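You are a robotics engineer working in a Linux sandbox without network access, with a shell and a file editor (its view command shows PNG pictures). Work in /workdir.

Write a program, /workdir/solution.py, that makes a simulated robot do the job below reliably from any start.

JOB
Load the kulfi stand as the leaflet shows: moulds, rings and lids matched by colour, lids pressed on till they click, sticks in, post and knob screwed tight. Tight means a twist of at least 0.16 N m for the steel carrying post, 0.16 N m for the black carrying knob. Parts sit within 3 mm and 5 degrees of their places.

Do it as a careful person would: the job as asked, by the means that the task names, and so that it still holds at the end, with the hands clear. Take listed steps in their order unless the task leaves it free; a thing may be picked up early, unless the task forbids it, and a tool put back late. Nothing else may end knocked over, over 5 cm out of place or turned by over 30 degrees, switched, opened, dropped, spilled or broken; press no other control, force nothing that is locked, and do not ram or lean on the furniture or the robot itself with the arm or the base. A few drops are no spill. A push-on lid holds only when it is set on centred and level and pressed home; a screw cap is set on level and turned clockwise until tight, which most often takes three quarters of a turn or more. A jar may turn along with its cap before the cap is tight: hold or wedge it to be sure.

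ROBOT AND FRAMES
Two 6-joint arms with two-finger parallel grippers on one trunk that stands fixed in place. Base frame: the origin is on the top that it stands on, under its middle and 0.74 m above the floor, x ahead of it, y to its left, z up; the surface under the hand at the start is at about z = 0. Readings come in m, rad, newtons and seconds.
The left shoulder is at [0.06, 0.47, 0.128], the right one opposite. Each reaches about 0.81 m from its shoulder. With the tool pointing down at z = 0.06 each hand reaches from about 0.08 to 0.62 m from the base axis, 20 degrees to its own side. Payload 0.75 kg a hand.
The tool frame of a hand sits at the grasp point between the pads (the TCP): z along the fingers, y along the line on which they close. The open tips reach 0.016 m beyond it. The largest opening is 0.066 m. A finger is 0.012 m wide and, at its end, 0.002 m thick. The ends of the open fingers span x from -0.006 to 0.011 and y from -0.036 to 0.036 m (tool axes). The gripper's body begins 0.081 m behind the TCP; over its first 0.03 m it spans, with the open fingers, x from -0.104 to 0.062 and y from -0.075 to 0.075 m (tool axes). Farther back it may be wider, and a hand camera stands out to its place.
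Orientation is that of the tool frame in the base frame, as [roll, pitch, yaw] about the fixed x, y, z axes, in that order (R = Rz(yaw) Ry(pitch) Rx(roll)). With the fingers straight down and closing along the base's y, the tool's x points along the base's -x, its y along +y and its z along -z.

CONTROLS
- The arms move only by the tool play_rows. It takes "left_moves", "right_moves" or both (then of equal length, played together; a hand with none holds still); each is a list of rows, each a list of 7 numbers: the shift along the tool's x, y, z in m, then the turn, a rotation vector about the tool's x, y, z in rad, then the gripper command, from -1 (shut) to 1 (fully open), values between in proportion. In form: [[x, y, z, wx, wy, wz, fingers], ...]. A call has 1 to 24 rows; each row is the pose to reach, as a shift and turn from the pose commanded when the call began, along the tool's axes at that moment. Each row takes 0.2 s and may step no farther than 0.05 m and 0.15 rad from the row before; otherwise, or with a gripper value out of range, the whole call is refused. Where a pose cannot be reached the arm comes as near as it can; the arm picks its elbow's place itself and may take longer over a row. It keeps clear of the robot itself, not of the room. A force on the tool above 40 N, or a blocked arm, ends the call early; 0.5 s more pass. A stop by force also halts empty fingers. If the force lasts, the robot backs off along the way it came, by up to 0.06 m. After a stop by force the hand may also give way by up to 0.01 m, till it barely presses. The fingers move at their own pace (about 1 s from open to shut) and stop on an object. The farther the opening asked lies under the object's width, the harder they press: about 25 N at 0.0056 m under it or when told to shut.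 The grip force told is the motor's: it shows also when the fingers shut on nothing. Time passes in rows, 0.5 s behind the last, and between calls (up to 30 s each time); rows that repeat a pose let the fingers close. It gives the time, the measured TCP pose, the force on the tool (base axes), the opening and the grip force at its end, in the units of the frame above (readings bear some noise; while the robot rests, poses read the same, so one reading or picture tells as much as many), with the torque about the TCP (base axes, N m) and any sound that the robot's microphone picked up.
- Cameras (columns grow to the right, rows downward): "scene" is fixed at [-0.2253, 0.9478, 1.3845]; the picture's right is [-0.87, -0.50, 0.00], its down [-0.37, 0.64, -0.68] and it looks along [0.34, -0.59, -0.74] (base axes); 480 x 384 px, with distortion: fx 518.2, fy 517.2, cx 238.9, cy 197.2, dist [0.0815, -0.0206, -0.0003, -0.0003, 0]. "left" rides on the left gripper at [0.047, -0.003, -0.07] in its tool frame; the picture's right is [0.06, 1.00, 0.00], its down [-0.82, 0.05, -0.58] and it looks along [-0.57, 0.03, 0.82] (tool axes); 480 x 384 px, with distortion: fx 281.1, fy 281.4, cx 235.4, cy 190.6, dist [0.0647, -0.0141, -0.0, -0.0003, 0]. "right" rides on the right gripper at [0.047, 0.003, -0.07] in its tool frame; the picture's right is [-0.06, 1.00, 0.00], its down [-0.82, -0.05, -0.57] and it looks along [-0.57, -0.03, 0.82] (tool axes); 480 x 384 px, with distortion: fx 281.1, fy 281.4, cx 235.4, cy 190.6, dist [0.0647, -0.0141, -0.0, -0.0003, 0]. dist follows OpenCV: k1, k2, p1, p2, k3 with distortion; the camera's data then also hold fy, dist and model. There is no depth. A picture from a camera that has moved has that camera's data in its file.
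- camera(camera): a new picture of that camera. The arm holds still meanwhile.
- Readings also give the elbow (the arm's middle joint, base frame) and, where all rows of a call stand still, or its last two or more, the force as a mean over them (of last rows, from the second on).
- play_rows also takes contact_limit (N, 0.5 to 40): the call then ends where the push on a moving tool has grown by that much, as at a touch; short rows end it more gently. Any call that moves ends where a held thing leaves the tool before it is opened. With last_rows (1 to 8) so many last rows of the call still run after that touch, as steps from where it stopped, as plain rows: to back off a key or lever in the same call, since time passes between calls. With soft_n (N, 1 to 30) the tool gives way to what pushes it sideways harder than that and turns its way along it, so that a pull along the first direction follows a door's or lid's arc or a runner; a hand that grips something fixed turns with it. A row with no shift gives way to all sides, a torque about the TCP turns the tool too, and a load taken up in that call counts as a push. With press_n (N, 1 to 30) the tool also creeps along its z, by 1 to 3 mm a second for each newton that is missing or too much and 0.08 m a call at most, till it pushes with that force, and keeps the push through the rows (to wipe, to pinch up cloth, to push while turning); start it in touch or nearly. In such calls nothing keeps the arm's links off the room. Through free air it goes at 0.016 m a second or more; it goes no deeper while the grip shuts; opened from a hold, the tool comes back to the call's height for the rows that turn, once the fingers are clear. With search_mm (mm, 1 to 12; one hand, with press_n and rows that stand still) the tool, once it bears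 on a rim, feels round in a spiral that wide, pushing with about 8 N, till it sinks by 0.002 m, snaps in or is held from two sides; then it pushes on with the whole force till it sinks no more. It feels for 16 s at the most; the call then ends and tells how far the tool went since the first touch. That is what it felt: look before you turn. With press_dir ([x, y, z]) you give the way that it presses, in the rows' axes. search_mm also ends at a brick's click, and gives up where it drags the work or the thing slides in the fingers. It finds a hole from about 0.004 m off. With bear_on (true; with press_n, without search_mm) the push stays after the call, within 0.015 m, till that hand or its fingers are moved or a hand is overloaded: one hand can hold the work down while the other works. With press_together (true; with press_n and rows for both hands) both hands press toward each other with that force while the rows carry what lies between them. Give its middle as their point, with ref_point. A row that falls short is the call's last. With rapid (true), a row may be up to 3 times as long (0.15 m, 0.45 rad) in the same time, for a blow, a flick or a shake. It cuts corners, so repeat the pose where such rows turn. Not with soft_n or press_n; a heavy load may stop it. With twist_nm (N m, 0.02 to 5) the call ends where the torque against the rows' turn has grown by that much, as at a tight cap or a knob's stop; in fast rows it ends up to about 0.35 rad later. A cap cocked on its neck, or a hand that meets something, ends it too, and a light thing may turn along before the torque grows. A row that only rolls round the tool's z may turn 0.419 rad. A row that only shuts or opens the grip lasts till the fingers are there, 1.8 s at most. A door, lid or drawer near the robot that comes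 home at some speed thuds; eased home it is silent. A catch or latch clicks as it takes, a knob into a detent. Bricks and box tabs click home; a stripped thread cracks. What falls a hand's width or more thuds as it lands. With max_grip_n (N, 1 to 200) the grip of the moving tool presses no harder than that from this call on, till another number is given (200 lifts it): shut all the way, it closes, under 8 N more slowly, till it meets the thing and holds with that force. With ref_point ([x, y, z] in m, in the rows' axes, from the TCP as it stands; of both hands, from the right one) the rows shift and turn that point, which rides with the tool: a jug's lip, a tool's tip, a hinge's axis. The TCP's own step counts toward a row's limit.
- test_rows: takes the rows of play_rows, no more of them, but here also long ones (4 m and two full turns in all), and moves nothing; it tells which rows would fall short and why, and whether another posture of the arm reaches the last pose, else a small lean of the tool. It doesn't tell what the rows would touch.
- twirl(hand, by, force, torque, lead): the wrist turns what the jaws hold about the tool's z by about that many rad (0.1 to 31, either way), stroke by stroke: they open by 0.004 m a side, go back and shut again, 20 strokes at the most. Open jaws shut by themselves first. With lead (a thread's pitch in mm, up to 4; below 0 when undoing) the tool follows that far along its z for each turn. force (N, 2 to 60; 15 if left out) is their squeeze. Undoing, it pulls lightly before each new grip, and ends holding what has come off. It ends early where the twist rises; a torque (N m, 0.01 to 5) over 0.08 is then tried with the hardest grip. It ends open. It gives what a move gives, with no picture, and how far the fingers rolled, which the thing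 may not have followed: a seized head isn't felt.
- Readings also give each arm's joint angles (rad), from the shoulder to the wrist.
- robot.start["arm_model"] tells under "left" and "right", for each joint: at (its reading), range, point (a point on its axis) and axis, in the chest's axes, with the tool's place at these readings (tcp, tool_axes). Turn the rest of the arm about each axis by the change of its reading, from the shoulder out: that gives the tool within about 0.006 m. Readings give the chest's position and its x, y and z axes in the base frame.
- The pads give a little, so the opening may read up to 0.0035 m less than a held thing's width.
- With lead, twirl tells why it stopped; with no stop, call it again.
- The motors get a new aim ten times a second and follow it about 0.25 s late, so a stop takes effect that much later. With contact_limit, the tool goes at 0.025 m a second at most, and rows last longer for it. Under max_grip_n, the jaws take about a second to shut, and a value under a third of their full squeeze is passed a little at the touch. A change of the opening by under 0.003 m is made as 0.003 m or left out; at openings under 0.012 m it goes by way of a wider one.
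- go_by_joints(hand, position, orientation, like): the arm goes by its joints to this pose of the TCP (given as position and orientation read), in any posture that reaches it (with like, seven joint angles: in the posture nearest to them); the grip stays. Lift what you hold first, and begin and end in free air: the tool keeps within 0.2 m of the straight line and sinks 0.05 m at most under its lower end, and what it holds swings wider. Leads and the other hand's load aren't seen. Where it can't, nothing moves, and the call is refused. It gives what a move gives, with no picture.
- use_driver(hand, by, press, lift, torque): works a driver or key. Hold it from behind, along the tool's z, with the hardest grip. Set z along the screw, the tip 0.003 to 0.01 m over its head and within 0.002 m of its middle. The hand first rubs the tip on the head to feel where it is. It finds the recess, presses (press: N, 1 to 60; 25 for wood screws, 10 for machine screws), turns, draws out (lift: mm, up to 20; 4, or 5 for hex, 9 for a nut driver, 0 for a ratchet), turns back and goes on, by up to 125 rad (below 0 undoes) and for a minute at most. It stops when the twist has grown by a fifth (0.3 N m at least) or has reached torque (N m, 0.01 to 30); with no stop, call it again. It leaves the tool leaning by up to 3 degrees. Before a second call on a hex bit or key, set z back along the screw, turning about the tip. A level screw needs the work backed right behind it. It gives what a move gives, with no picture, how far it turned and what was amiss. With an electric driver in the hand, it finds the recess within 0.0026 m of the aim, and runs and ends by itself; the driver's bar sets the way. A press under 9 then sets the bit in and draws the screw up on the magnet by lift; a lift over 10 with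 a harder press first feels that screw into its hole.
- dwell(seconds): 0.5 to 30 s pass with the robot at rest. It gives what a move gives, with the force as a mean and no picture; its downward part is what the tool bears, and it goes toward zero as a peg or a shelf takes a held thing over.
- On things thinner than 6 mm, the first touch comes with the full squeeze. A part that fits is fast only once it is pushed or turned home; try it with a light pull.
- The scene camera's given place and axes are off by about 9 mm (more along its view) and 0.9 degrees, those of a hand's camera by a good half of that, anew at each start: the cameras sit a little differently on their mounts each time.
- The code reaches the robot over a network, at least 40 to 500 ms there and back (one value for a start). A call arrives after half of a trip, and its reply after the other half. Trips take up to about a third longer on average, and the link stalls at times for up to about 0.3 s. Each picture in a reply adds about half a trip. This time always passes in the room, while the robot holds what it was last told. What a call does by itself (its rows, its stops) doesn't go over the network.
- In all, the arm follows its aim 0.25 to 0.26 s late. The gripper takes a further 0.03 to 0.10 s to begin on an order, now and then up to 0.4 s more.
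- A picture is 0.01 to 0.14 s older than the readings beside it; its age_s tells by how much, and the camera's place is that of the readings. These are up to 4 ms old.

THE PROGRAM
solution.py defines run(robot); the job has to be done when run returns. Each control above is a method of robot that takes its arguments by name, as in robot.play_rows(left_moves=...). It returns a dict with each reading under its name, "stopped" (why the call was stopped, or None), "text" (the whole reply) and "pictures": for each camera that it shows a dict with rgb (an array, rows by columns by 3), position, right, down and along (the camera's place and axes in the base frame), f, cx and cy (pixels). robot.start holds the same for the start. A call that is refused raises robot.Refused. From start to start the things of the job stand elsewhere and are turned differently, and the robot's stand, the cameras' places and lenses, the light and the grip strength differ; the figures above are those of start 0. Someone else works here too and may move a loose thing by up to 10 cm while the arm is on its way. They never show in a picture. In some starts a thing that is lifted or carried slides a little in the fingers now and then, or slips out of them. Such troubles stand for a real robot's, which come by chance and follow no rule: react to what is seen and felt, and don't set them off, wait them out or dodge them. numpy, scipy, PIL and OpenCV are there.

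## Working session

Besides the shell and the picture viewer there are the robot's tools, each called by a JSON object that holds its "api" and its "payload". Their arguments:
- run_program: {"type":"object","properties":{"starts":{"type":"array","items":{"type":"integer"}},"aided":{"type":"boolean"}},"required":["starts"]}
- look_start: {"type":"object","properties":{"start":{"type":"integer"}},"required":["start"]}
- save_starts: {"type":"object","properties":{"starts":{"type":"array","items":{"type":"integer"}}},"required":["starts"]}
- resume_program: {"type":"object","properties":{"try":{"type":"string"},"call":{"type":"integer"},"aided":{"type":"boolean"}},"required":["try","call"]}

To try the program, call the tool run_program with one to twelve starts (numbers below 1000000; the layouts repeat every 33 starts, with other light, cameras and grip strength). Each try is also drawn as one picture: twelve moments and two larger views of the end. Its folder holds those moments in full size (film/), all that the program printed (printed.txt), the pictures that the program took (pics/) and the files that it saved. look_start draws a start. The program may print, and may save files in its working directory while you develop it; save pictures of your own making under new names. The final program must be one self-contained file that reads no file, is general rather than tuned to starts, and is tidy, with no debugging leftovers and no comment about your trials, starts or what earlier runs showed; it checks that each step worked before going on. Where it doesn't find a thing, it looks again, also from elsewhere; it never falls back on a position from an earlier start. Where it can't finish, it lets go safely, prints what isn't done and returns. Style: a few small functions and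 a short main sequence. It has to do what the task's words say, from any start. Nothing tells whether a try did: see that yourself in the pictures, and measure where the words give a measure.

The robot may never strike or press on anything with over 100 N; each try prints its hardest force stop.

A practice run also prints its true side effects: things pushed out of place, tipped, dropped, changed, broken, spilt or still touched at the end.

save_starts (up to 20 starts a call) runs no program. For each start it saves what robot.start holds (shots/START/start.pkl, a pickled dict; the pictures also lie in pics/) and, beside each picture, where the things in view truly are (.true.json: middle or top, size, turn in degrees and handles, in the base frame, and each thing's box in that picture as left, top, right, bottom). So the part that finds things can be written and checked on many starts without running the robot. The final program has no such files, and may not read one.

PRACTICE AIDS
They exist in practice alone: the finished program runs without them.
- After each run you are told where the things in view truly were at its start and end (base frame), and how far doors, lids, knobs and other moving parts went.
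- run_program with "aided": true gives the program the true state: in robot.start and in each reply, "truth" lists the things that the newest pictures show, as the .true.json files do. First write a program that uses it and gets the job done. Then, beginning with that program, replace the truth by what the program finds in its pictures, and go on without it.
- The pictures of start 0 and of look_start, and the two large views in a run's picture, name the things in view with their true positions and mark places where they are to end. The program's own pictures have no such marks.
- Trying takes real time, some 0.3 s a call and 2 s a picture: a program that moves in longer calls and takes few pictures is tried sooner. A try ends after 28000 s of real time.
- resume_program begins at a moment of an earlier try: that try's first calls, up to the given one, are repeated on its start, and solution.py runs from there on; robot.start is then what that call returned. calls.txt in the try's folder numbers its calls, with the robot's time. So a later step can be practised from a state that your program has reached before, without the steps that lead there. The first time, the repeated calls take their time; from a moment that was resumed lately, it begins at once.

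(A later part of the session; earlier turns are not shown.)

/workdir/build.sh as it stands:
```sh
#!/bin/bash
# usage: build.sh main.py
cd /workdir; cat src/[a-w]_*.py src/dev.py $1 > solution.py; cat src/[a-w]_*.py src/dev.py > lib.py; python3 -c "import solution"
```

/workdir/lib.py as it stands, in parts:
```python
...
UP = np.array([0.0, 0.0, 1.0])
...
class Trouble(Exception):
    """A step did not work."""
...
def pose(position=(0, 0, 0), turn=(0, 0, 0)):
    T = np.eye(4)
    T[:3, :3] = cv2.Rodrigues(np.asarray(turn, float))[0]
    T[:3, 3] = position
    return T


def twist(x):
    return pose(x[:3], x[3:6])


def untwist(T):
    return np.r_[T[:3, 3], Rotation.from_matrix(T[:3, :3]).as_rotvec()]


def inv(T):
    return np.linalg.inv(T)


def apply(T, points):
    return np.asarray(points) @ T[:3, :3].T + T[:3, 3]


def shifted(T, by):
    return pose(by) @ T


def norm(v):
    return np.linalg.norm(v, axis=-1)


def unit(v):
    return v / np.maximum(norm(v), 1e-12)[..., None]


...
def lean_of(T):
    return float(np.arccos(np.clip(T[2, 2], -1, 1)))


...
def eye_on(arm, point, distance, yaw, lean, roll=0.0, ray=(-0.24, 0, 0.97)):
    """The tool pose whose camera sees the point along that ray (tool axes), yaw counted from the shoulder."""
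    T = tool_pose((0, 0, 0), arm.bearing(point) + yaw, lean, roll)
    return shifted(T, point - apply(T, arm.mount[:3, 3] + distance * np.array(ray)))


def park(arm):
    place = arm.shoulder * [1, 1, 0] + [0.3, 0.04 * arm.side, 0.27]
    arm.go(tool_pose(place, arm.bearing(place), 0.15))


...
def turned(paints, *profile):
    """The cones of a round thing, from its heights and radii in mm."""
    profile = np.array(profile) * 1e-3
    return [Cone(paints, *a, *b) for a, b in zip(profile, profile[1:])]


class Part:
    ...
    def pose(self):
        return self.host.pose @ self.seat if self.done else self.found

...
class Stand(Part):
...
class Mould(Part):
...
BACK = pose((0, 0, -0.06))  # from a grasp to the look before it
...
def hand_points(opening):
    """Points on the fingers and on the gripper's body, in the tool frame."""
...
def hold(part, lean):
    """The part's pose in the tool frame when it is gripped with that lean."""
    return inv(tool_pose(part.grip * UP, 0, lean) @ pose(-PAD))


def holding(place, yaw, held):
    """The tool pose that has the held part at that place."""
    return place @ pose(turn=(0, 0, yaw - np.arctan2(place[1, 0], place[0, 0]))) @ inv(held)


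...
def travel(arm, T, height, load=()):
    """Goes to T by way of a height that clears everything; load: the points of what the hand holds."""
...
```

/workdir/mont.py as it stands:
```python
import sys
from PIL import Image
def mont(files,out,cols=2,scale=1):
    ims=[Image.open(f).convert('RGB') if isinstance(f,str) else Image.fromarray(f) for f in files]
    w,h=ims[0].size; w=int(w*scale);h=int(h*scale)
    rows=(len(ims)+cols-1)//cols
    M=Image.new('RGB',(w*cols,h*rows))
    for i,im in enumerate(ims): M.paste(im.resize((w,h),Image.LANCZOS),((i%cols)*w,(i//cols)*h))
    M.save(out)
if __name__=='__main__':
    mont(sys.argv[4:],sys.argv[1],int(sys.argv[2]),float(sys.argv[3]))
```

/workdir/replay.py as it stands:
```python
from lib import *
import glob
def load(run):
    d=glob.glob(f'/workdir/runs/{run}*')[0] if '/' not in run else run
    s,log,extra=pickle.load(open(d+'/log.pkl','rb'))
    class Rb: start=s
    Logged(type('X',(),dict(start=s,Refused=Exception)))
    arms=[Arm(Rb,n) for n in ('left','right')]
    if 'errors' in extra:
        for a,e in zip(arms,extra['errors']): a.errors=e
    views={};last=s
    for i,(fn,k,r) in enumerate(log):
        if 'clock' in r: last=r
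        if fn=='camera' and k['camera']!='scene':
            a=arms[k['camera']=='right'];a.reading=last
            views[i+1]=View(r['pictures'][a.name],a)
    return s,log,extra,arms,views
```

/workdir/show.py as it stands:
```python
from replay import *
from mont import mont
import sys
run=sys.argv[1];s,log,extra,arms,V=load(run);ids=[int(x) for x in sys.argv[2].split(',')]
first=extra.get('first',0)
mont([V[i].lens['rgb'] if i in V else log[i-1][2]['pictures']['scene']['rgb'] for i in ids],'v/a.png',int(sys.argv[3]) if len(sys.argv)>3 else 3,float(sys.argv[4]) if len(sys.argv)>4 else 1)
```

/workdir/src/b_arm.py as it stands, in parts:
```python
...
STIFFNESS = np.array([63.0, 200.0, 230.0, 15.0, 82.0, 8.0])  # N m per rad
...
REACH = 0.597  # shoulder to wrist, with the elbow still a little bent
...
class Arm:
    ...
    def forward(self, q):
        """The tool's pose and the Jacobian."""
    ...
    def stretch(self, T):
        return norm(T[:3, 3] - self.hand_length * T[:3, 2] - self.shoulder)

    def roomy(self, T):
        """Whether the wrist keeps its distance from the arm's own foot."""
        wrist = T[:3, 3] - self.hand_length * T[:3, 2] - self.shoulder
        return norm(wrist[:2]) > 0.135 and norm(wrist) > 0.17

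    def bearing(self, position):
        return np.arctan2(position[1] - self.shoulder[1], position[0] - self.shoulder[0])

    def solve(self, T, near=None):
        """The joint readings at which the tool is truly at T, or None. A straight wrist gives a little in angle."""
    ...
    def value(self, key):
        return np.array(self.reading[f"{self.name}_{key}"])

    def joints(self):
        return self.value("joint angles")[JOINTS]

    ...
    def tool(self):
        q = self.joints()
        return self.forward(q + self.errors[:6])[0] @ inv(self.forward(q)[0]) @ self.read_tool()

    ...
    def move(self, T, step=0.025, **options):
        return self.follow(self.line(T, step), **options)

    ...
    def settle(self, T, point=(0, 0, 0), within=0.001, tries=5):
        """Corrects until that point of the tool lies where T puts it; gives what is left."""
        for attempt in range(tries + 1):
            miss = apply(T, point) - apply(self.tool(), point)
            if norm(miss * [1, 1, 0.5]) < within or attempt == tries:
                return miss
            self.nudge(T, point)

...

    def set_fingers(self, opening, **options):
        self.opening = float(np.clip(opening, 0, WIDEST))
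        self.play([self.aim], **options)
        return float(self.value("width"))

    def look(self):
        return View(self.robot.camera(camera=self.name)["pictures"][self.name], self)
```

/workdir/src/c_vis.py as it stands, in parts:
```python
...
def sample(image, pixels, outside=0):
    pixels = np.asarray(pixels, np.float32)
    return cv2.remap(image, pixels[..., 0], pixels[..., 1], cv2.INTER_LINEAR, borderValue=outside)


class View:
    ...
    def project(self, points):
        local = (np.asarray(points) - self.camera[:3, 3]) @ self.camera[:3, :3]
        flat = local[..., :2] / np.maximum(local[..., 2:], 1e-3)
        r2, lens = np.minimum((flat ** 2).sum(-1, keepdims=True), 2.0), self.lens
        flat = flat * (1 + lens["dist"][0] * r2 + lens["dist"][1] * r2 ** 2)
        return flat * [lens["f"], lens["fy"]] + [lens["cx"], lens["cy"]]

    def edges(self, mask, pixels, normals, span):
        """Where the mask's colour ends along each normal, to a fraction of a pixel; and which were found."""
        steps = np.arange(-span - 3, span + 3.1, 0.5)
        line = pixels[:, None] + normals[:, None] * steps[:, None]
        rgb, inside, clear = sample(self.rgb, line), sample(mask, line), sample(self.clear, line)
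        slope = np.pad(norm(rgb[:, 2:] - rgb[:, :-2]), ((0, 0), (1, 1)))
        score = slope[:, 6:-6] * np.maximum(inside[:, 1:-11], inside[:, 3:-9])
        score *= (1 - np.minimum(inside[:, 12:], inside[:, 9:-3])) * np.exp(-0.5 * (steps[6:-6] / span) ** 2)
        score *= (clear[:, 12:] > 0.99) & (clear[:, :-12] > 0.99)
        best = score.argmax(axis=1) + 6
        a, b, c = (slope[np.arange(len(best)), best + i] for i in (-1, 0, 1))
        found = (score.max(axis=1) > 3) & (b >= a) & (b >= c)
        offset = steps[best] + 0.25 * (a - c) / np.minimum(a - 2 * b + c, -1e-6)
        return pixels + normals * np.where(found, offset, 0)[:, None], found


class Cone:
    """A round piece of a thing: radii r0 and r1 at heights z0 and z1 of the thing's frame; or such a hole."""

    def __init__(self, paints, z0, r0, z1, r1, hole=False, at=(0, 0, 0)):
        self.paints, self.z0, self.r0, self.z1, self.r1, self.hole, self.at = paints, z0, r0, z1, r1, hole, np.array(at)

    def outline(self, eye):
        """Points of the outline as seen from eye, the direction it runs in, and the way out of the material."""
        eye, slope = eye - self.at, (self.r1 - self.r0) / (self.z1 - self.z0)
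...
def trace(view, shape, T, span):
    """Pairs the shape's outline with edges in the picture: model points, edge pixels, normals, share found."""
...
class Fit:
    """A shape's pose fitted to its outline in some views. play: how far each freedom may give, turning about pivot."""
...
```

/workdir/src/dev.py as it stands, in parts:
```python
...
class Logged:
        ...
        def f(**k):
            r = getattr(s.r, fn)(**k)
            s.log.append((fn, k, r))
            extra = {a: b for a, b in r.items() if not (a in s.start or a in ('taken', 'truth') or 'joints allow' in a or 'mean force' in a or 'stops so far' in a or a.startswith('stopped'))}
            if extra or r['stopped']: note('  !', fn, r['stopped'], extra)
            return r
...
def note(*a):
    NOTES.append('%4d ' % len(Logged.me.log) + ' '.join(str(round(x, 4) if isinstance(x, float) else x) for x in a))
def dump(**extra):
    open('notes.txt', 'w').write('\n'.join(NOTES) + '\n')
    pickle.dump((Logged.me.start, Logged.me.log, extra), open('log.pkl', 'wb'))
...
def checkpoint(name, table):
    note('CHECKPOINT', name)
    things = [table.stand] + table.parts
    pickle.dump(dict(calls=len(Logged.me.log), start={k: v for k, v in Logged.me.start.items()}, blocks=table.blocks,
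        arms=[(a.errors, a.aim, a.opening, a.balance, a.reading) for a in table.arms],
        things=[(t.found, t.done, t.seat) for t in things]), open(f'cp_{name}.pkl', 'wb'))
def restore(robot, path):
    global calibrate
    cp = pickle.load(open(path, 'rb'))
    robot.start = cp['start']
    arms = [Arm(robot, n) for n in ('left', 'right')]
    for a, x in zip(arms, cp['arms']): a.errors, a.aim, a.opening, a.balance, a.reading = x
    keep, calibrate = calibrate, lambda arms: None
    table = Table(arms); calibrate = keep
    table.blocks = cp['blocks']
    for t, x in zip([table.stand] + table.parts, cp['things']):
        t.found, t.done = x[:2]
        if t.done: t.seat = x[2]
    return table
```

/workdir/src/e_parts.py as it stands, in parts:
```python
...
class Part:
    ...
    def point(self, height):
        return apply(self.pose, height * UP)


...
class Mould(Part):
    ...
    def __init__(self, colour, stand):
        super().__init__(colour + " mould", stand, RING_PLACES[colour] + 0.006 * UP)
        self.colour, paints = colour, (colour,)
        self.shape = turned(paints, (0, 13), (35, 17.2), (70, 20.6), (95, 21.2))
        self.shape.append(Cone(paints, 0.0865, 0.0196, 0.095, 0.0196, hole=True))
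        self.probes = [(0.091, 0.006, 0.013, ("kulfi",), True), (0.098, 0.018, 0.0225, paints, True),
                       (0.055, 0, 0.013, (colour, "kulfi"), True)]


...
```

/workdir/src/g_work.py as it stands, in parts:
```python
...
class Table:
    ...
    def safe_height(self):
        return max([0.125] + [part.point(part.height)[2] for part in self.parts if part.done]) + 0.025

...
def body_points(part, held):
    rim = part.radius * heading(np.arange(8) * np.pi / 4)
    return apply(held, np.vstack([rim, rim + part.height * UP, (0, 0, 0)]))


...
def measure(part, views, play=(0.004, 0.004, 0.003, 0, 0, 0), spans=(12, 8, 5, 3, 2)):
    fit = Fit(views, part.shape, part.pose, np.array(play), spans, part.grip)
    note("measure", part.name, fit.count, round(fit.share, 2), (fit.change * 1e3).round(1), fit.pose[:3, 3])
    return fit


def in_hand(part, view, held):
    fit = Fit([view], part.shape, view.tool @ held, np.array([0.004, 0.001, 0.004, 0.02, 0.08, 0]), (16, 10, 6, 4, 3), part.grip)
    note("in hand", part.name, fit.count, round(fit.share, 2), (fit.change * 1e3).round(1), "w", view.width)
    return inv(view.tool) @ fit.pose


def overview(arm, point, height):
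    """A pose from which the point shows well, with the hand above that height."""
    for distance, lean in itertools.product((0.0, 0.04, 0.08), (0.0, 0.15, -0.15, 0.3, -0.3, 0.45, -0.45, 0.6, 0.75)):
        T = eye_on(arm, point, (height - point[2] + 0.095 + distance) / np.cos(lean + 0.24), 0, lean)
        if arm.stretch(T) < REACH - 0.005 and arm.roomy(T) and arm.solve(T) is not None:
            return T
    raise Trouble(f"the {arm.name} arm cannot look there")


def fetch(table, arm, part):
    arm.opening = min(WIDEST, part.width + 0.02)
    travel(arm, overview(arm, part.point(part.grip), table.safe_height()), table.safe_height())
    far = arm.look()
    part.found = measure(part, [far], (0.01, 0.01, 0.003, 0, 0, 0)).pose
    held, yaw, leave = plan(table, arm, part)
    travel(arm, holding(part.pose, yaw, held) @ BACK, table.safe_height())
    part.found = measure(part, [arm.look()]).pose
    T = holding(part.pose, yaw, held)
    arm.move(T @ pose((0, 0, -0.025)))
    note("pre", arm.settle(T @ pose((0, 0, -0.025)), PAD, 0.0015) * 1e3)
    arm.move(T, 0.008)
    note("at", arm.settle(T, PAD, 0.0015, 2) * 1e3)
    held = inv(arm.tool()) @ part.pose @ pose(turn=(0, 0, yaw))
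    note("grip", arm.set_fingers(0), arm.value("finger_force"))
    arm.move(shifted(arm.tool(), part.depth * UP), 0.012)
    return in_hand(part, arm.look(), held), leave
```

View /workdir/v/a.png

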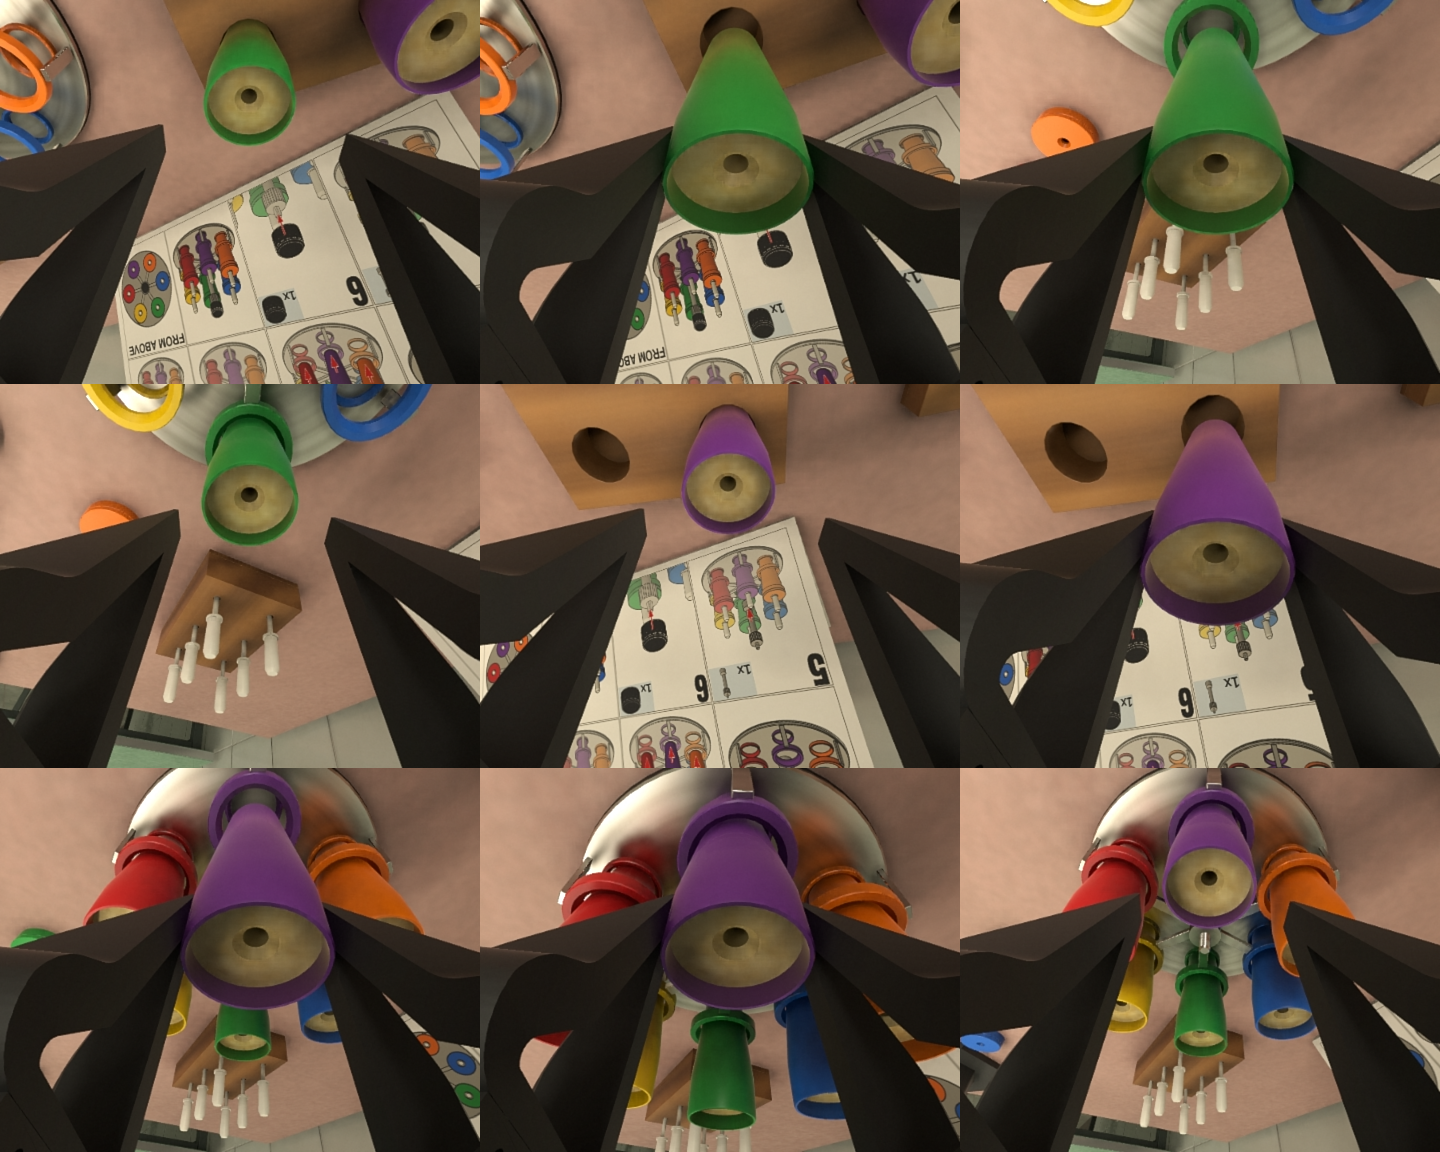

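View /workdir/runs/010_start4/film.png

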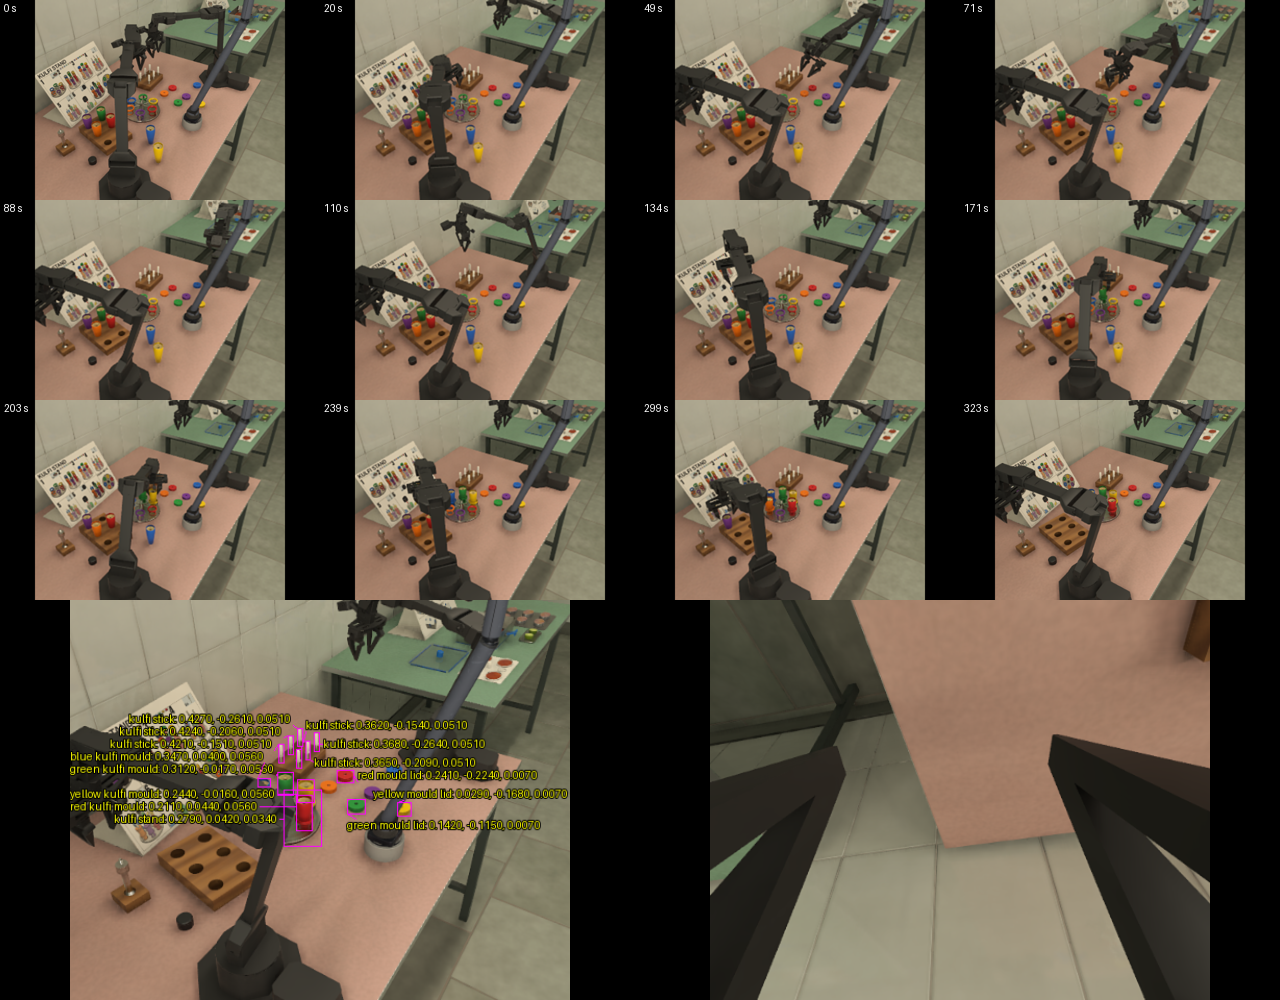

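```bash
cd /workdir && cat > ov.py <<'E'
from replay import *
from mont import mont
def overlay(v,shape,T,box=80,k=3,span=3,centre=None):
    im=cv2.resize(np.clip(v.rgb*1.2,0,255).astype(np.uint8),None,fx=k,fy=k,interpolation=cv2.INTER_CUBIC);eye=apply(inv(T),v.camera[:3,3])
    P=np.vstack([v.project(apply(T,c.outline(eye)[0])) for c in shape])
    for p in P: cv2.circle(im,tuple(((p+.5)*k).astype(int).tolist()),1,(0,255,255),-1)
    for p in trace(v,shape,T,span)[1]: cv2.circle(im,tuple(((p+.5)*k).astype(int).tolist()),1,(255,0,255),-1)
    h=box;c=np.clip(((P.max(0)+P.min(0))/2 if centre is None else np.array(centre)).astype(int),h,[480-h,384-h])
    return im[(c[1]-h)*k:(c[1]+h)*k,(c[0]-h)*k:(c[0]+h)*k]
E
python3 - <<'E'
from ov import *
s,log,extra,arms,V=load('010');st=Stand(np.eye(4));ims=[]
for c,i,p in (('green',88,(.3881,.2348,.0077)),('purple',176,(.4056,.3126,.0062))):
    m=Mould(c,st);f=Fit([V[i]],m.shape,pose(p),np.array([.004,.004,.003,0,0,0]));ims.append(overlay(V[i],m.shape,f.pose,70,5))
for c,i in (('green',93),('purple',182)):
    m=Mould(c,st);f=Fit([V[i]],m.shape,V[i].tool@hold(m,.2),np.array([0.004, 0.001, 0.004, 0.02, 0.08, 0]), (16, 10, 6, 4, 3), m.grip);ims.append(overlay(V[i],m.shape,f.pose,117,3))
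mont(ims,'v/a.png',2)
E
```

```text
(no output)
```

View /workdir/v/a.png

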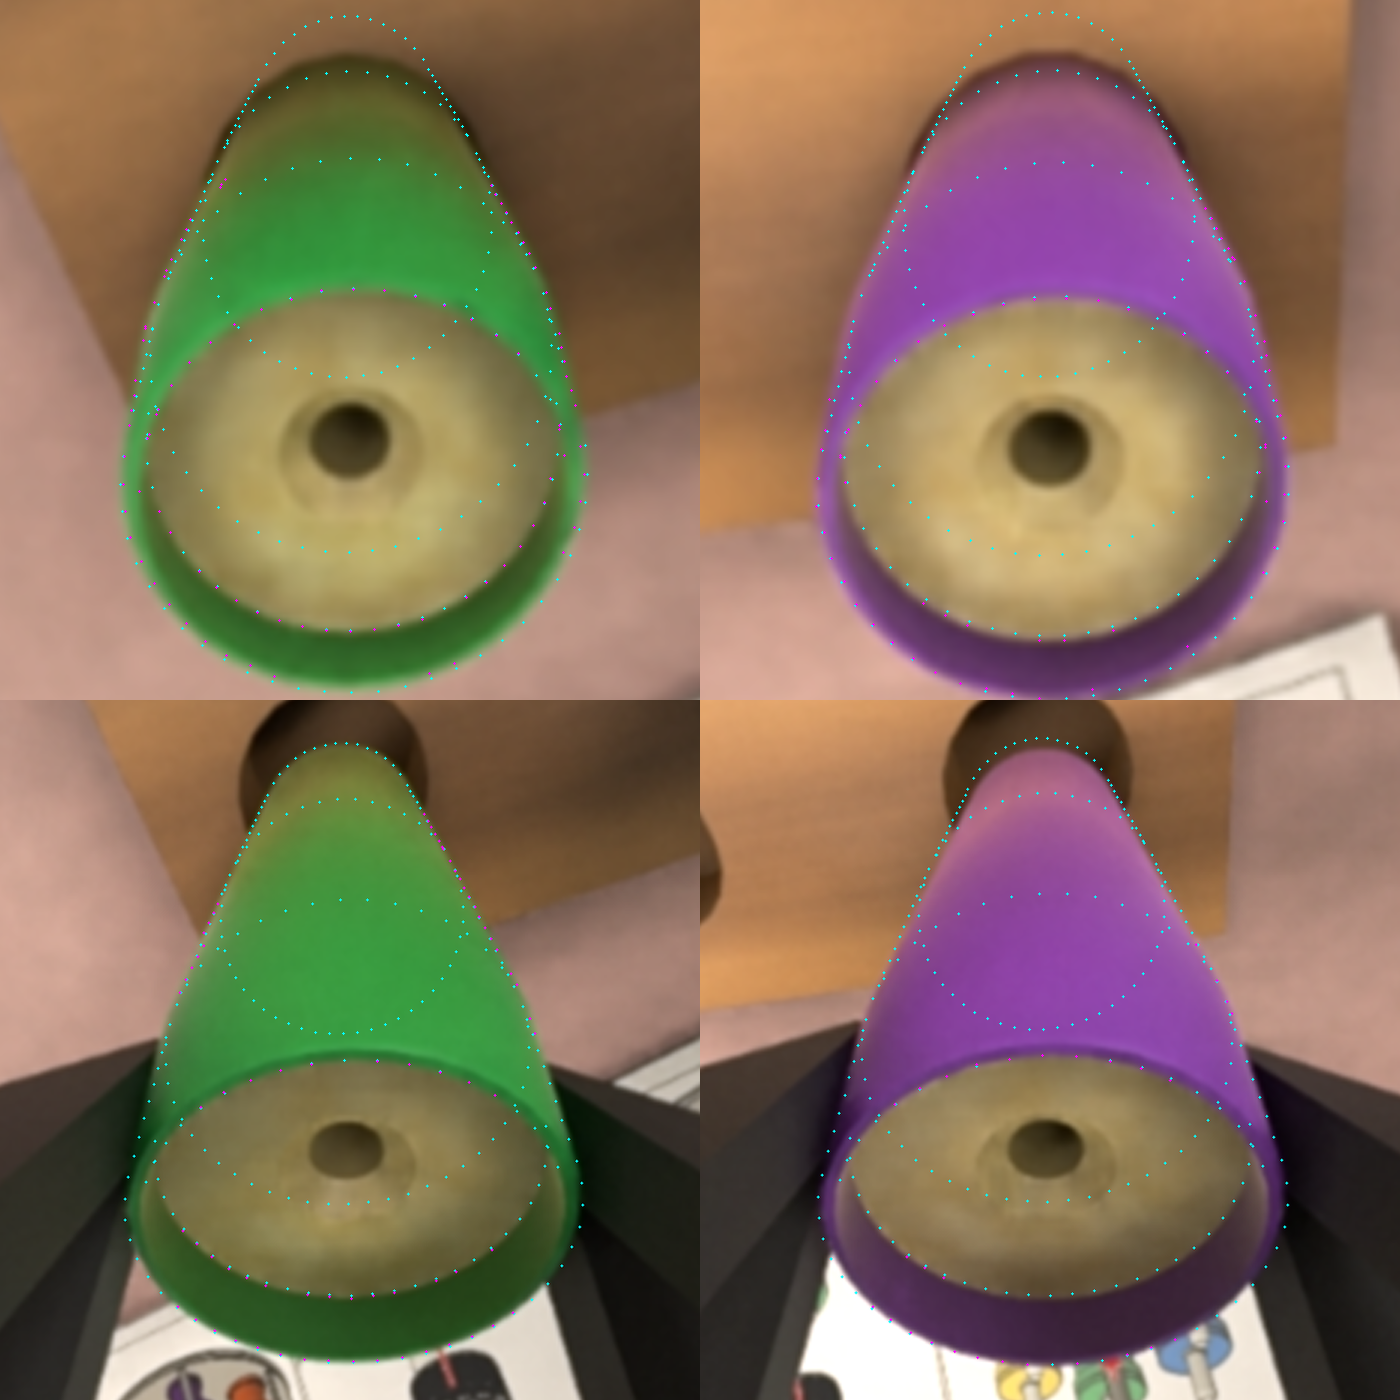

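```bash
cd /workdir && python3 - <<'E'
p='src/c_vis.py';s=open(p).read()
a=s.index('    def edges(');b=s.index('class Cone:')
s=s[:a]+'''    def edges(self, mask, pixels, normals, span):
        """Where the mask's colour ends along each normal, to a fraction of a pixel; and which were found."""
        steps = np.arange(-span - 6, span + 6.1, 0.5)
        line = pixels[:, None] + normals[:, None] * steps[:, None]
        rgb, inside, clear = sample(self.rgb, line), sample(mask, line), sample(self.clear, line) > 0.99

        def at(values, offset):
            return values[:, 12 + offset:len(steps) - 12 + offset]

        before, slope, after = (norm(at(rgb, i + 1) - at(rgb, i - 1)) for i in (-1, 0, 1))
        score = slope * (slope >= before) * (slope >= after) * at(clear, -5) * at(clear, 5)
        score *= np.maximum.reduce([at(inside, -3), at(inside, -5), 0.7 * at(inside, -8), 0.5 * at(inside, -12)])
        score *= (1 - np.minimum(at(inside, 3), at(inside, 6))) * np.exp(-0.5 * (steps[12:-12] / span) ** 2)
        best = np.arange(len(score)), score.argmax(axis=1)
        a, b, c = before[best], slope[best], after[best]
        offset = steps[best[1] + 12] + 0.25 * (a - c) / np.minimum(a - 2 * b + c, -1e-6)
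        found = score[best] > 2.5
        return pixels + normals * np.where(found, offset, 0)[:, None], found


'''+s[b:]
open(p,'w').write(s)
E
./build.sh ex/m4.py; cat > sf.py <<'E'
from ov import *
def shapefit(groups,par,sig=1.5,iters=(4,3,2,2,2)):
    """groups: (views, fn(par)->shape, T, play, pivot); par in mm"""
    par=np.array(par,float);p0=par.copy();groups=[list(g) for g in groups];T0=[g[2].copy() for g in groups]
    for g in groups: g[2]=Fit(g[0],g[1](*par),g[2],np.array(g[3]),(12,8,5,3),g[4]).pose
    for span in iters:
        H=np.diag(np.ones(len(par))/sig**2);b=(par-p0)/sig**2;res=[];back=[]
        for g,t0 in zip(groups,T0):
            views,fn,T,play,piv=g;Js=[];Jp=[];ms=[]
            for v in views:
                sh=fn(*par);pts,edge,nrm,_=trace(v,sh,T,span);eye=apply(inv(T),v.camera[:3,3])
                outs=[c.outline(eye)[0] for c in sh];idx=norm(pts[:,None]-np.vstack(outs)[None]).argmin(1)
                f=lambda P,S:((v.project(apply(S,P))-edge)*nrm).sum(1);m=f(pts,T);ms.append(m)
                Jp.append(np.transpose([(f(pts,T@pose(piv*UP)@twist(d)@pose(-piv*UP))-m)/1e-6 for d in 1e-6*np.eye(6)]));cols=[]
                for d in .01*np.eye(len(par)):
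                    P=[]
                    for p,c0,c1 in zip(outs,sh,fn(*(par+d))):
                        s=(p[:,2]-c0.z0)/(c0.z1-c0.z0);P.append(unit(p*[1,1,0])*(c1.r0+s*(c1.r1-c1.r0))[:,None]+np.outer(c1.z0+s*(c1.z1-c1.z0),UP))
                    cols.append((f(np.vstack(P)[idx],T)-m)/.01)
                Js.append(np.transpose(cols))
            Js,Jp,m=np.vstack(Js),np.vstack(Jp),np.concatenate(ms);w=1/(1+(m/(span/4))**2);res.append(m)
            x=untwist(pose(-piv*UP)@inv(t0)@T@pose(piv*UP));pl=np.maximum(play,1e-7)**-2.
            A=Jp.T@(Jp*w[:,None])+np.diag(pl);B=Jp.T@(Js*w[:,None]);gp=Jp.T@(w*m)+pl*x
            H+=Js.T@(Js*w[:,None])-B.T@np.linalg.solve(A,B);b+=Js.T@(w*m)-B.T@np.linalg.solve(A,gp);back.append((A,B,gp))
        d=-np.linalg.solve(H,b);par+=d
        for g,(A,B,gp) in zip(groups,back): g[2]=g[2]@pose(g[4]*UP)@twist(-np.linalg.solve(A,gp+B@d))@pose(-g[4]*UP)
    print('par',par.round(2),'sd',np.sqrt(np.diag(inv(H))).round(2)/4,'med',[round(float(np.median(abs(r))),2) for r in res],[len(r) for r in res])
    return par,[g[2] for g in groups]
E
python3 - <<'E'
from sf import *
s,log,extra,arms,V=load('010');st=Stand(np.eye(4));G=[]
def fn(c):
    def f(r0,r1,r2,r3,r4,r5,ri,rk,d): return turned((c,),(0,r0),(35,r1),(55,r2),(68,r3),(80,r4),(95,r5))+[Cone((c,),.095-d*1e-3,rk*1e-3,.095,ri*1e-3,True)]
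    return f
for c,ids,p,h,lean in (('green',(86,88),(.3881,.2348,.006),(93,95),.2),('yellow',(102,104),(.022,.2887,0),(109,111),.15),('blue',(121,123),(.1111,.2136,0),(128,130),.2),('red',(140,142),(.3152,.2503,.006),(149,151),.2),('orange',(158,160),(.3319,.3283,.006),(165,167),.2),('purple',(174,176),(.4056,.3126,.006),(182,184),.2)):
    G.append(([V[i] for i in ids],fn(c),pose(p),(.004,.004,.0003,0,0,0),.08))
    for i in h: G.append(([V[i]],fn(c),V[i].tool@hold(Mould(c,st),lean),(0.004, 0.001, 0.004, 0.01, 0.01, 0),.08))
par,Ts=shapefit(G,[13,17.2,19.3,20.6,21,21.1,19.6,19.6,8.5])
for g,T in zip(G,Ts): print(untwist(inv(g[2])@T).round(4)*1e3, round(Fit(g[0],g[1](*par),T,np.array(g[3]),(3,2),.08).share,2),end='; ')
E
```

```text
par [13.01 17.03 19.23 20.74 21.3  20.98 19.49 19.71  8.28] sd [0.02   0.0125 0.0125 0.01   0.0125 0.01   0.0125 0.015  0.0225] med [0.28, 0.12, 0.25, 0.31, 0.17, 0.17, 0.33, 0.15, 0.21, 0.27, 0.19, 0.23, 0.25, 0.17, 0.18, 0.33, 0.16, 0.2] [282, 92, 99, 341, 104, 89, 309, 67, 88, 318, 75, 91, 331, 118, 99, 305, 62, 89]
[ 0.4 -0.3  0.3 -0.  -0.  -0. ] 0.83; [ 0.1  0.9  0.4 11.8 -3.4  0. ] 0.74; [ 0.3  0.9  0.2 11.3 -3.5 -0. ] 0.76; [ 0.   0.2 -0.6  0.  -0.   0. ] 0.86; [-0.1  0.1  1.6  2.7  5.8 -0. ] 0.76; [ 0.1  0.3  2.   3.7 10.4  0. ] 0.72; [-0.3  0.9 -0.4  0.   0.   0. ] 0.77; [ 0.3 -0.2  1.8 -2.9  1.3 -0. ] 0.56; [-0.1 -0.3  2.  -1.5  3.5 -0. ] 0.76; [-0.1 -0.1  0.2 -0.  -0.  -0. ] 0.85; [  1.4  -1.    2.6 -11.7 -14.6  -0. ] 0.57; [  1.5  -1.    2.6 -12.9 -15.9  -0. ] 0.74; [-0.1  0.1  0.6 -0.  -0.  -0. ] 0.9; [-0.1  0.4  1.7  4.5 -9.9  0. ] 0.97; [-0.1  0.3  1.6  4.8 -9.2  0. ] 0.8; [-0.4 -0.   0.5 -0.  -0.  -0. ] 0.81; [  2.1   1.    2.8  12.5 -24.9  -0. ] 0.52; [  2.6   1.5   2.9  20.1 -30.6   0. ] 0.74; 
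```

```bash
cd /workdir
python3 - <<'E'
p='src/e_parts.py';s=open(p).read()
s=s.replace('(0, 13), (35, 17.2), (70, 20.6), (95, 21.2))','(0, 13), (72, 21.15), (95, 21.05))').replace('0.0865, 0.0196, 0.095, 0.0196','0.0867, 0.0197, 0.095, 0.0195').replace('+ 0.006 * UP','+ 0.0085 * UP')
open(p,'w').write(s)
p='src/b_arm.py';s=open(p).read()
s=s.replace('''    def set_fingers(''','''    def press(self, force, rows=5):
        """Changes the downward push at the pads by that much, bending the aim as the load will bend the joints."""
        bend = self.forward(self.joints() + self.errors[:6])[1][2] * -force / STIFFNESS
        shares = np.r_[np.arange(1, rows + 1) / rows, 1]
        return self.play([self.aim + share * bend for share in shares], pushing=True)

    def set_fingers(''')
open(p,'w').write(s)
p='src/g_work.py';s=open(p).read()
a=s.index('def overview(');b=s.index('def fetch(')
s=s[:a]+'''def overview(arm, point, height, ray=(-0.24, 0, 0.97), lean=0.0, turn=0.0, load=()):
    """A pose from which the point shows along that ray, with the hand and its load above that height."""
    points = np.vstack([hand_points(arm.opening), *load])
    for change in sorted(np.arange(-0.7, 0.9, 0.07), key=abs):
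        T = eye_on(arm, point, 0.16, turn, lean + change, ray=ray)
        back = -T[:3, :3] @ ray
        T = shifted(T, back * max(0.0, height - apply(T, points)[:, 2].min()) / max(back[2], 0.1))
        if arm.stretch(T) < REACH - 0.005 and arm.roomy(T) and arm.solve(T) is not None:
            return T
    raise Trouble(f"the {arm.name} arm cannot look there")


'''+s[b:]
open(p,'w').write(s)
E
cat > ex/m5.py <<'E'
def run(robot):
    robot = Logged(robot)
    table = restore(robot, '/workdir/runs/010_start4/cp_moulds.pkl')
    L, R = arms = table.arms
    for m in table.moulds: m.seat[2,3]=0.0085
    try:
        park(L)
        for part in sorted(table.lids, key=lambda m: -norm((m.host.pose@m.seat)[:3,3]-R.shoulder))[:3]:
            held, yaw = fetch(table, R, part)
            load=[body_points(part, held)]; host=part.host
            T = holding(host.pose@part.seat, yaw, held)
            travel(R, overview(R, host.point(host.height), table.safe_height(), (-0.13,0,0.99), lean_of(T@np.diag([-1,1,-1,1])), yaw-R.bearing(T[:3,3]), load), table.safe_height(), load)
            v = R.look(); held = in_hand(part, v, held)
            f = measure(host, [v], (.004,.004,.002,0,0,0))
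            T = holding(f.pose@part.seat, yaw, held)
            R.move(shifted(T, 0.03*UP)); R.move(shifted(T, 0.014*UP),0.008)
            note('above', R.settle(shifted(T, 0.014*UP), held[:3,3], 0.0007)*1e3)
            v=R.look(); in_hand(part, v, held)
            R.move(T, 0.003)
            st=lambda: ((R.tool()@held)[:3,3]-(f.pose@part.seat)[:3,3])*1e3
            note('in', st(), R.value('contact_force'))
            for k in range(6):
                R.press(5, 3); note('press', 5*k+5, st(), R.value('contact_force'))
            v=R.look(); in_hand(part, v, held)
            R.press(-30); note('relaxed', st(), R.value('contact_force'))
            R.set_fingers(part.width+0.01)
            R.move(R.tool()@BACK)
            part.done = True
            measure(part, [R.look()], (.004,.004,.004,.05,.05,0))
    finally:
        dump(errors=[a.errors for a in arms])
E
python3 - <<'E'
p='/workdir/src/dev.py';s=open(p).read()
s=s.replace("    robot.start = cp['start']\n","    robot.start = cp['start']; Logged.me.readings = [x[4] for x in cp['arms']]\n")
open(p,'w').write(s)
E
./build.sh ex/m5.py
```

```text
(no output)
```

{"api": "resume_program", "payload": {"try": "010_start4", "call": 190}}

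```text
start 4: the program ran to its end; ended at 481 s after 104 calls; force stops 0; side effects: none; picture: runs/011_start4/film.png
truly, at the start (base frame, m): kulfi stand middle [0.279, 0.042, 0.034], turned 179.0 degrees; red kulfi mould middle [0.31, 0.251, 0.054], turned -102.0 degrees; kulfi stick middle [0.362, -0.154, 0.051], turned -87.0 degrees; yellow kulfi mould middle [0.019, 0.29, 0.048], turned -106.0 degrees; kulfi stick middle [0.365, -0.209, 0.051], turned -87.0 degrees; green kulfi mould middle [0.384, 0.235, 0.054], turned -102.0 degrees; kulfi stick middle [0.368, -0.264, 0.051], turned -87.0 degrees; blue kulfi mould middle [0.107, 0.216, 0.048], turned -56.0 degrees; kulfi stick middle [0.421, -0.151, 0.051], turned -87.0 degrees; orange kulfi mould middle [0.327, 0.329, 0.054], turned -102.0 degrees; kulfi stick middle [0.424, -0.206, 0.051], turned -87.0 degrees; purple kulfi mould middle [0.401, 0.313, 0.054], turned -102.0 degrees; kulfi stick middle [0.427, -0.261, 0.051], turned -87.0 degrees; red mould lid middle [0.241, -0.224, 0.007], turned -96.0 degrees; yellow mould lid middle [0.029, -0.168, 0.007], turned 152.0 degrees; green mould lid middle [0.142, -0.115, 0.007], turned -107.0 degrees
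truly, at the end (base frame, m): kulfi stand middle [0.279, 0.042, 0.034], turned 179.0 degrees; red kulfi mould middle [0.211, 0.044, 0.056], turned -132.0 degrees; kulfi stick middle [0.362, -0.154, 0.051], turned -87.0 degrees; yellow kulfi mould middle [0.244, -0.016, 0.056], turned -52.0 degrees; kulfi stick middle [0.365, -0.209, 0.051], turned -87.0 degrees; green kulfi mould middle [0.312, -0.017, 0.056], turned -131.0 degrees; kulfi stick middle [0.368, -0.264, 0.051], turned -87.0 degrees; blue kulfi mould middle [0.347, 0.04, 0.056], turned -50.0 degrees; kulfi stick middle [0.421, -0.151, 0.051], turned -87.0 degrees; orange kulfi mould middle [0.314, 0.099, 0.056], turned -122.0 degrees; kulfi stick middle [0.424, -0.206, 0.051], turned -87.0 degrees; purple kulfi mould middle [0.246, 0.102, 0.056], turned -126.0 degrees; kulfi stick middle [0.427, -0.261, 0.051], turned -87.0 degrees; red mould lid middle [0.241, -0.224, 0.007], turned -96.0 degrees; yellow mould lid middle [0.029, -0.168, 0.007], turned 152.0 degrees; green mould lid middle [0.142, -0.115, 0.007], turned -107.0 degrees
```

```bash
cd /workdir && grep -v calib $(ls -d runs/*|tail -1)/notes.txt
```

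```text
   3 measure orange lid 47 0.84 [-0.1  1.2 -0.5  0.  -0.   0. ] [ 0.2589 -0.1498 -0.0005]
   3 plan orange lid cost 0.5609 lean 0.35 turns -0.0 -0.0
   5 measure orange lid 55 0.98 [-0.4  0.1  0.8 -0.  -0.   0. ] [ 0.2585 -0.1498  0.0003]
   7 pre [-0.0471 -0.8569  0.86  ]
   8 at [0.9544 0.2461 1.1099]
   9 grip 0.0479 24.1
  11 in hand orange lid 38 0.97 [-0.7  1.4  0.4  0.8  5.3 -0. ] w 0.0479
  13 in hand orange lid 36 0.92 [-0.2  0.2  0.3  2.8  8.5 -0. ] w 0.0479
  13 measure orange mould 61 0.6 [-0.  -0.4 -1.5 -0.   0.  -0. ] [0.3192 0.1004 0.0071]
  20 above [ 0.6894  0.0628 -0.193 ]
  21 in hand orange lid 27 0.68 [  0.2  -0.2  -0.7   0.3 -17.7   0. ] w 0.0479
  22 in [-0.6628  1.9058  4.2771] [3.3 9.1 7. ]
  23 press 5 [-0.7051  1.9776  4.2305] [0.9 2.5 9. ]
  24   ! play_rows None {'heard': 'snap'}
  24 press 10 [-1.1401  0.7248  3.0527] [-2.6 -6.8 11.7]
  25 press 15 [-0.6943 -0.4871 -5.9768] [-2.3 -1.6 13.5]
  26 press 20 [ -2.2426  -4.0329 -24.8674] [ 2.1  6.5 12.6]
  27 press 25 [ -2.9037  -4.2021 -25.8387] [-3.3 -3.7 14.3]
  28 press 30 [ -3.7462  -5.2975 -30.6947] [-1.9 -1.  19.3]
  29 in hand orange lid 2 0.06 [  1.8   0.7  -0.5   0.1 -11.7   0. ] w 0.0406
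  30 relaxed [ -2.8243  -4.5161 -18.3363] [ 0.   0.3 -4. ]
  33 measure orange lid 46 0.82 [ 1.   1.3  1.  -4.8  8.2  0. ] [0.3182 0.0989 0.0946]
  35 measure purple lid 47 0.84 [-0.2  1.8  0.2  0.   0.   0. ] [ 0.1358 -0.1912  0.0002]
  35 plan purple lid cost 0.33 lean 0.3 turns -0.0 -0.6
  37 measure purple lid 51 0.91 [ 0.1  0.3  0.3 -0.  -0.   0. ] [ 0.1359 -0.1909  0.0005]
  39 pre [-1.0924 -0.7754  0.9271]
  40 at [-0.2569  0.8855  0.9951]
  41 grip 0.0479 24.0
  43 in hand purple lid 30 0.75 [  0.1   0.2   0.5   4.3 -11.4   0. ] w 0.0479
  45 in hand purple lid 38 0.97 [-0.6  0.1  0.8  0.3 31.1  0. ] w 0.0479
  45 measure purple mould 65 0.66 [ 0.6  0.8 -0.9  0.  -0.  -0. ] [0.2506 0.1003 0.0077]
  52 above [ 0.3386 -0.3528 -4.6151]
  53 in hand purple lid 29 0.74 [ -0.2  -0.1  -0.5   1.1 -39.3   0. ] w 0.0479
  54 in [1.3456 3.7474 7.4203] [ 3.  10.4  7.1]
  55 press 5 [0.4257 2.0588 4.0052] [1.9 5.4 7.5]
  56   ! play_rows None {'heard': 'snap'}
  56 press 10 [-1.1362  1.1446  2.0341] [ 0.5 -0.6 11.5]
  57 press 15 [-2.0576  1.173   1.5808] [-1.9 -7.9 15.5]
  58 press 20 [ -4.7715  -1.5856 -20.4556] [ 4.1  7.5 12. ]
  59 press 25 [ -4.8101  -2.5563 -21.077 ] [-1.5 -5.2 16. ]
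  60 press 30 [ -9.4456  -7.9761 -44.5755] [ 1.4  2.7 11.5]
  61 in hand purple lid 6 0.18 [ 2.5 -0.5  3.   2.9 -3.9  0. ] w 0.0378
  62 relaxed [ -3.3885  -4.9531 -16.6877] [ 0.6  2.5 -3.5]
  65 measure purple lid 43 0.77 [  0.9   0.9   2.   -1.8 -27.2  -0. ] [0.2499 0.1003 0.0956]
  67 measure blue lid 46 0.82 [-1.6  1.5 -0.5  0.  -0.   0. ] [ 0.1344 -0.3295 -0.0005]
  67 plan blue lid cost 0.7352 lean 0.25 turns -1.8 0.3
  69 measure blue lid 54 0.96 [-0.2  1.   1.5 -0.   0.   0. ] [ 0.1342 -0.3285  0.001 ]
  70   ! play_rows None {'right hand out of reach, approached as far as the arm can': "row 3 (row 3: the arm would meet the robot's body; short by 0.011 m and 0.0 rad)"}
  71   ! play_rows None {'right hand out of reach, approached as far as the arm can': "row 1 (row 1: the arm would meet the robot's body; short by 0.009 m and 0.017 rad)"}
  72   ! play_rows None {'right hand out of reach, approached as far as the arm can': "row 1 (row 1: the arm would meet the robot's body; short by 0.009 m and 0.017 rad)"}
  73   ! play_rows None {'right hand out of reach, approached as far as the arm can': "row 1 (row 1: the arm would meet the robot's body; short by 0.009 m and 0.017 rad)"}
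  74   ! play_rows None {'right hand out of reach, approached as far as the arm can': "row 1 (row 1: the arm would meet the robot's body; short by 0.009 m and 0.017 rad)"}
  75   ! play_rows None {'right hand out of reach, approached as far as the arm can': "row 1 (row 1: the arm would meet the robot's body; short by 0.009 m and 0.017 rad)"}
  75 pre [ 1.9745 -2.7247 -9.6627]
  76   ! play_rows None {'right hand out of reach, approached as far as the arm can': "row 2 (row 2: the arm would meet the robot's body; short by 0.007 m and 0.0 rad)"}
  77   ! play_rows None {'right hand out of reach, approached as far as the arm can': "row 1 (row 1: the arm would meet the robot's body; short by 0.03 m and 0.017 rad)"}
  78   ! play_rows None {'right hand out of reach, approached as far as the arm can': "row 1 (row 1: the arm would meet the robot's body; short by 0.031 m and 0.017 rad)"}
  78 at [  5.7716  -7.785  -30.9429]
  79 grip 0.0 17.6
  81 in hand blue lid 47 1.0 [ -1.   -2.8 -22.6 -12.9  24.1   0. ] w 0.0
  84 in hand blue lid 1 0.02 [-0.4  0.1 -0.1  0.2  1.3 -0. ] w 0.0
  84 measure blue mould 56 0.62 [ 1.   1.5 -0.4 -0.   0.   0. ] [0.3512 0.0392 0.0083]
  91 above [ 0.6484 -0.7946 -1.6015]
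  92 in hand blue lid 33 0.59 [  8.7  -0.4 -38.4  -1.3  69.8  -0. ] w 0.0
  93 in [ 0.1208  1.566  -0.322 ] [ 7.9 11.4  3. ]
  94 press 5 [ 0.3801 -1.8543 -4.0055] [4.2 6.9 1.6]
  95 press 10 [-0.3397 -5.9131 -9.0417] [-0.5 -1.8  1.3]
  96 press 15 [ -1.5043  -9.2472 -19.7069] [-1.9 -2.5  0.2]
  97 press 20 [ -1.0288 -12.867  -30.8428] [-0.9 -2.2  0.2]
  98 press 25 [ -2.5057 -17.5346 -41.856 ] [-2.1 -4.9  0.4]
  99 press 30 [ -1.7754 -18.8252 -47.5462] [-2.3 -4.3  5.2]
 100 in hand blue lid 26 0.67 [  18.6    3.2   -7.7   10.7 -106.7    0. ] w 0.0
 101 relaxed [-0.3733 -5.5004 -9.259 ] [ 0.6  0.3 -2.3]
 104 measure blue lid 10 0.18 [ -0.8   5.2  -6.2  15.3 -18.9  -0. ] [0.3527 0.0354 0.0876]
```

```bash
cd /workdir && python3 show.py 011 5,11,13,21,29,33,53,65,69
```

```text
(no output)
```

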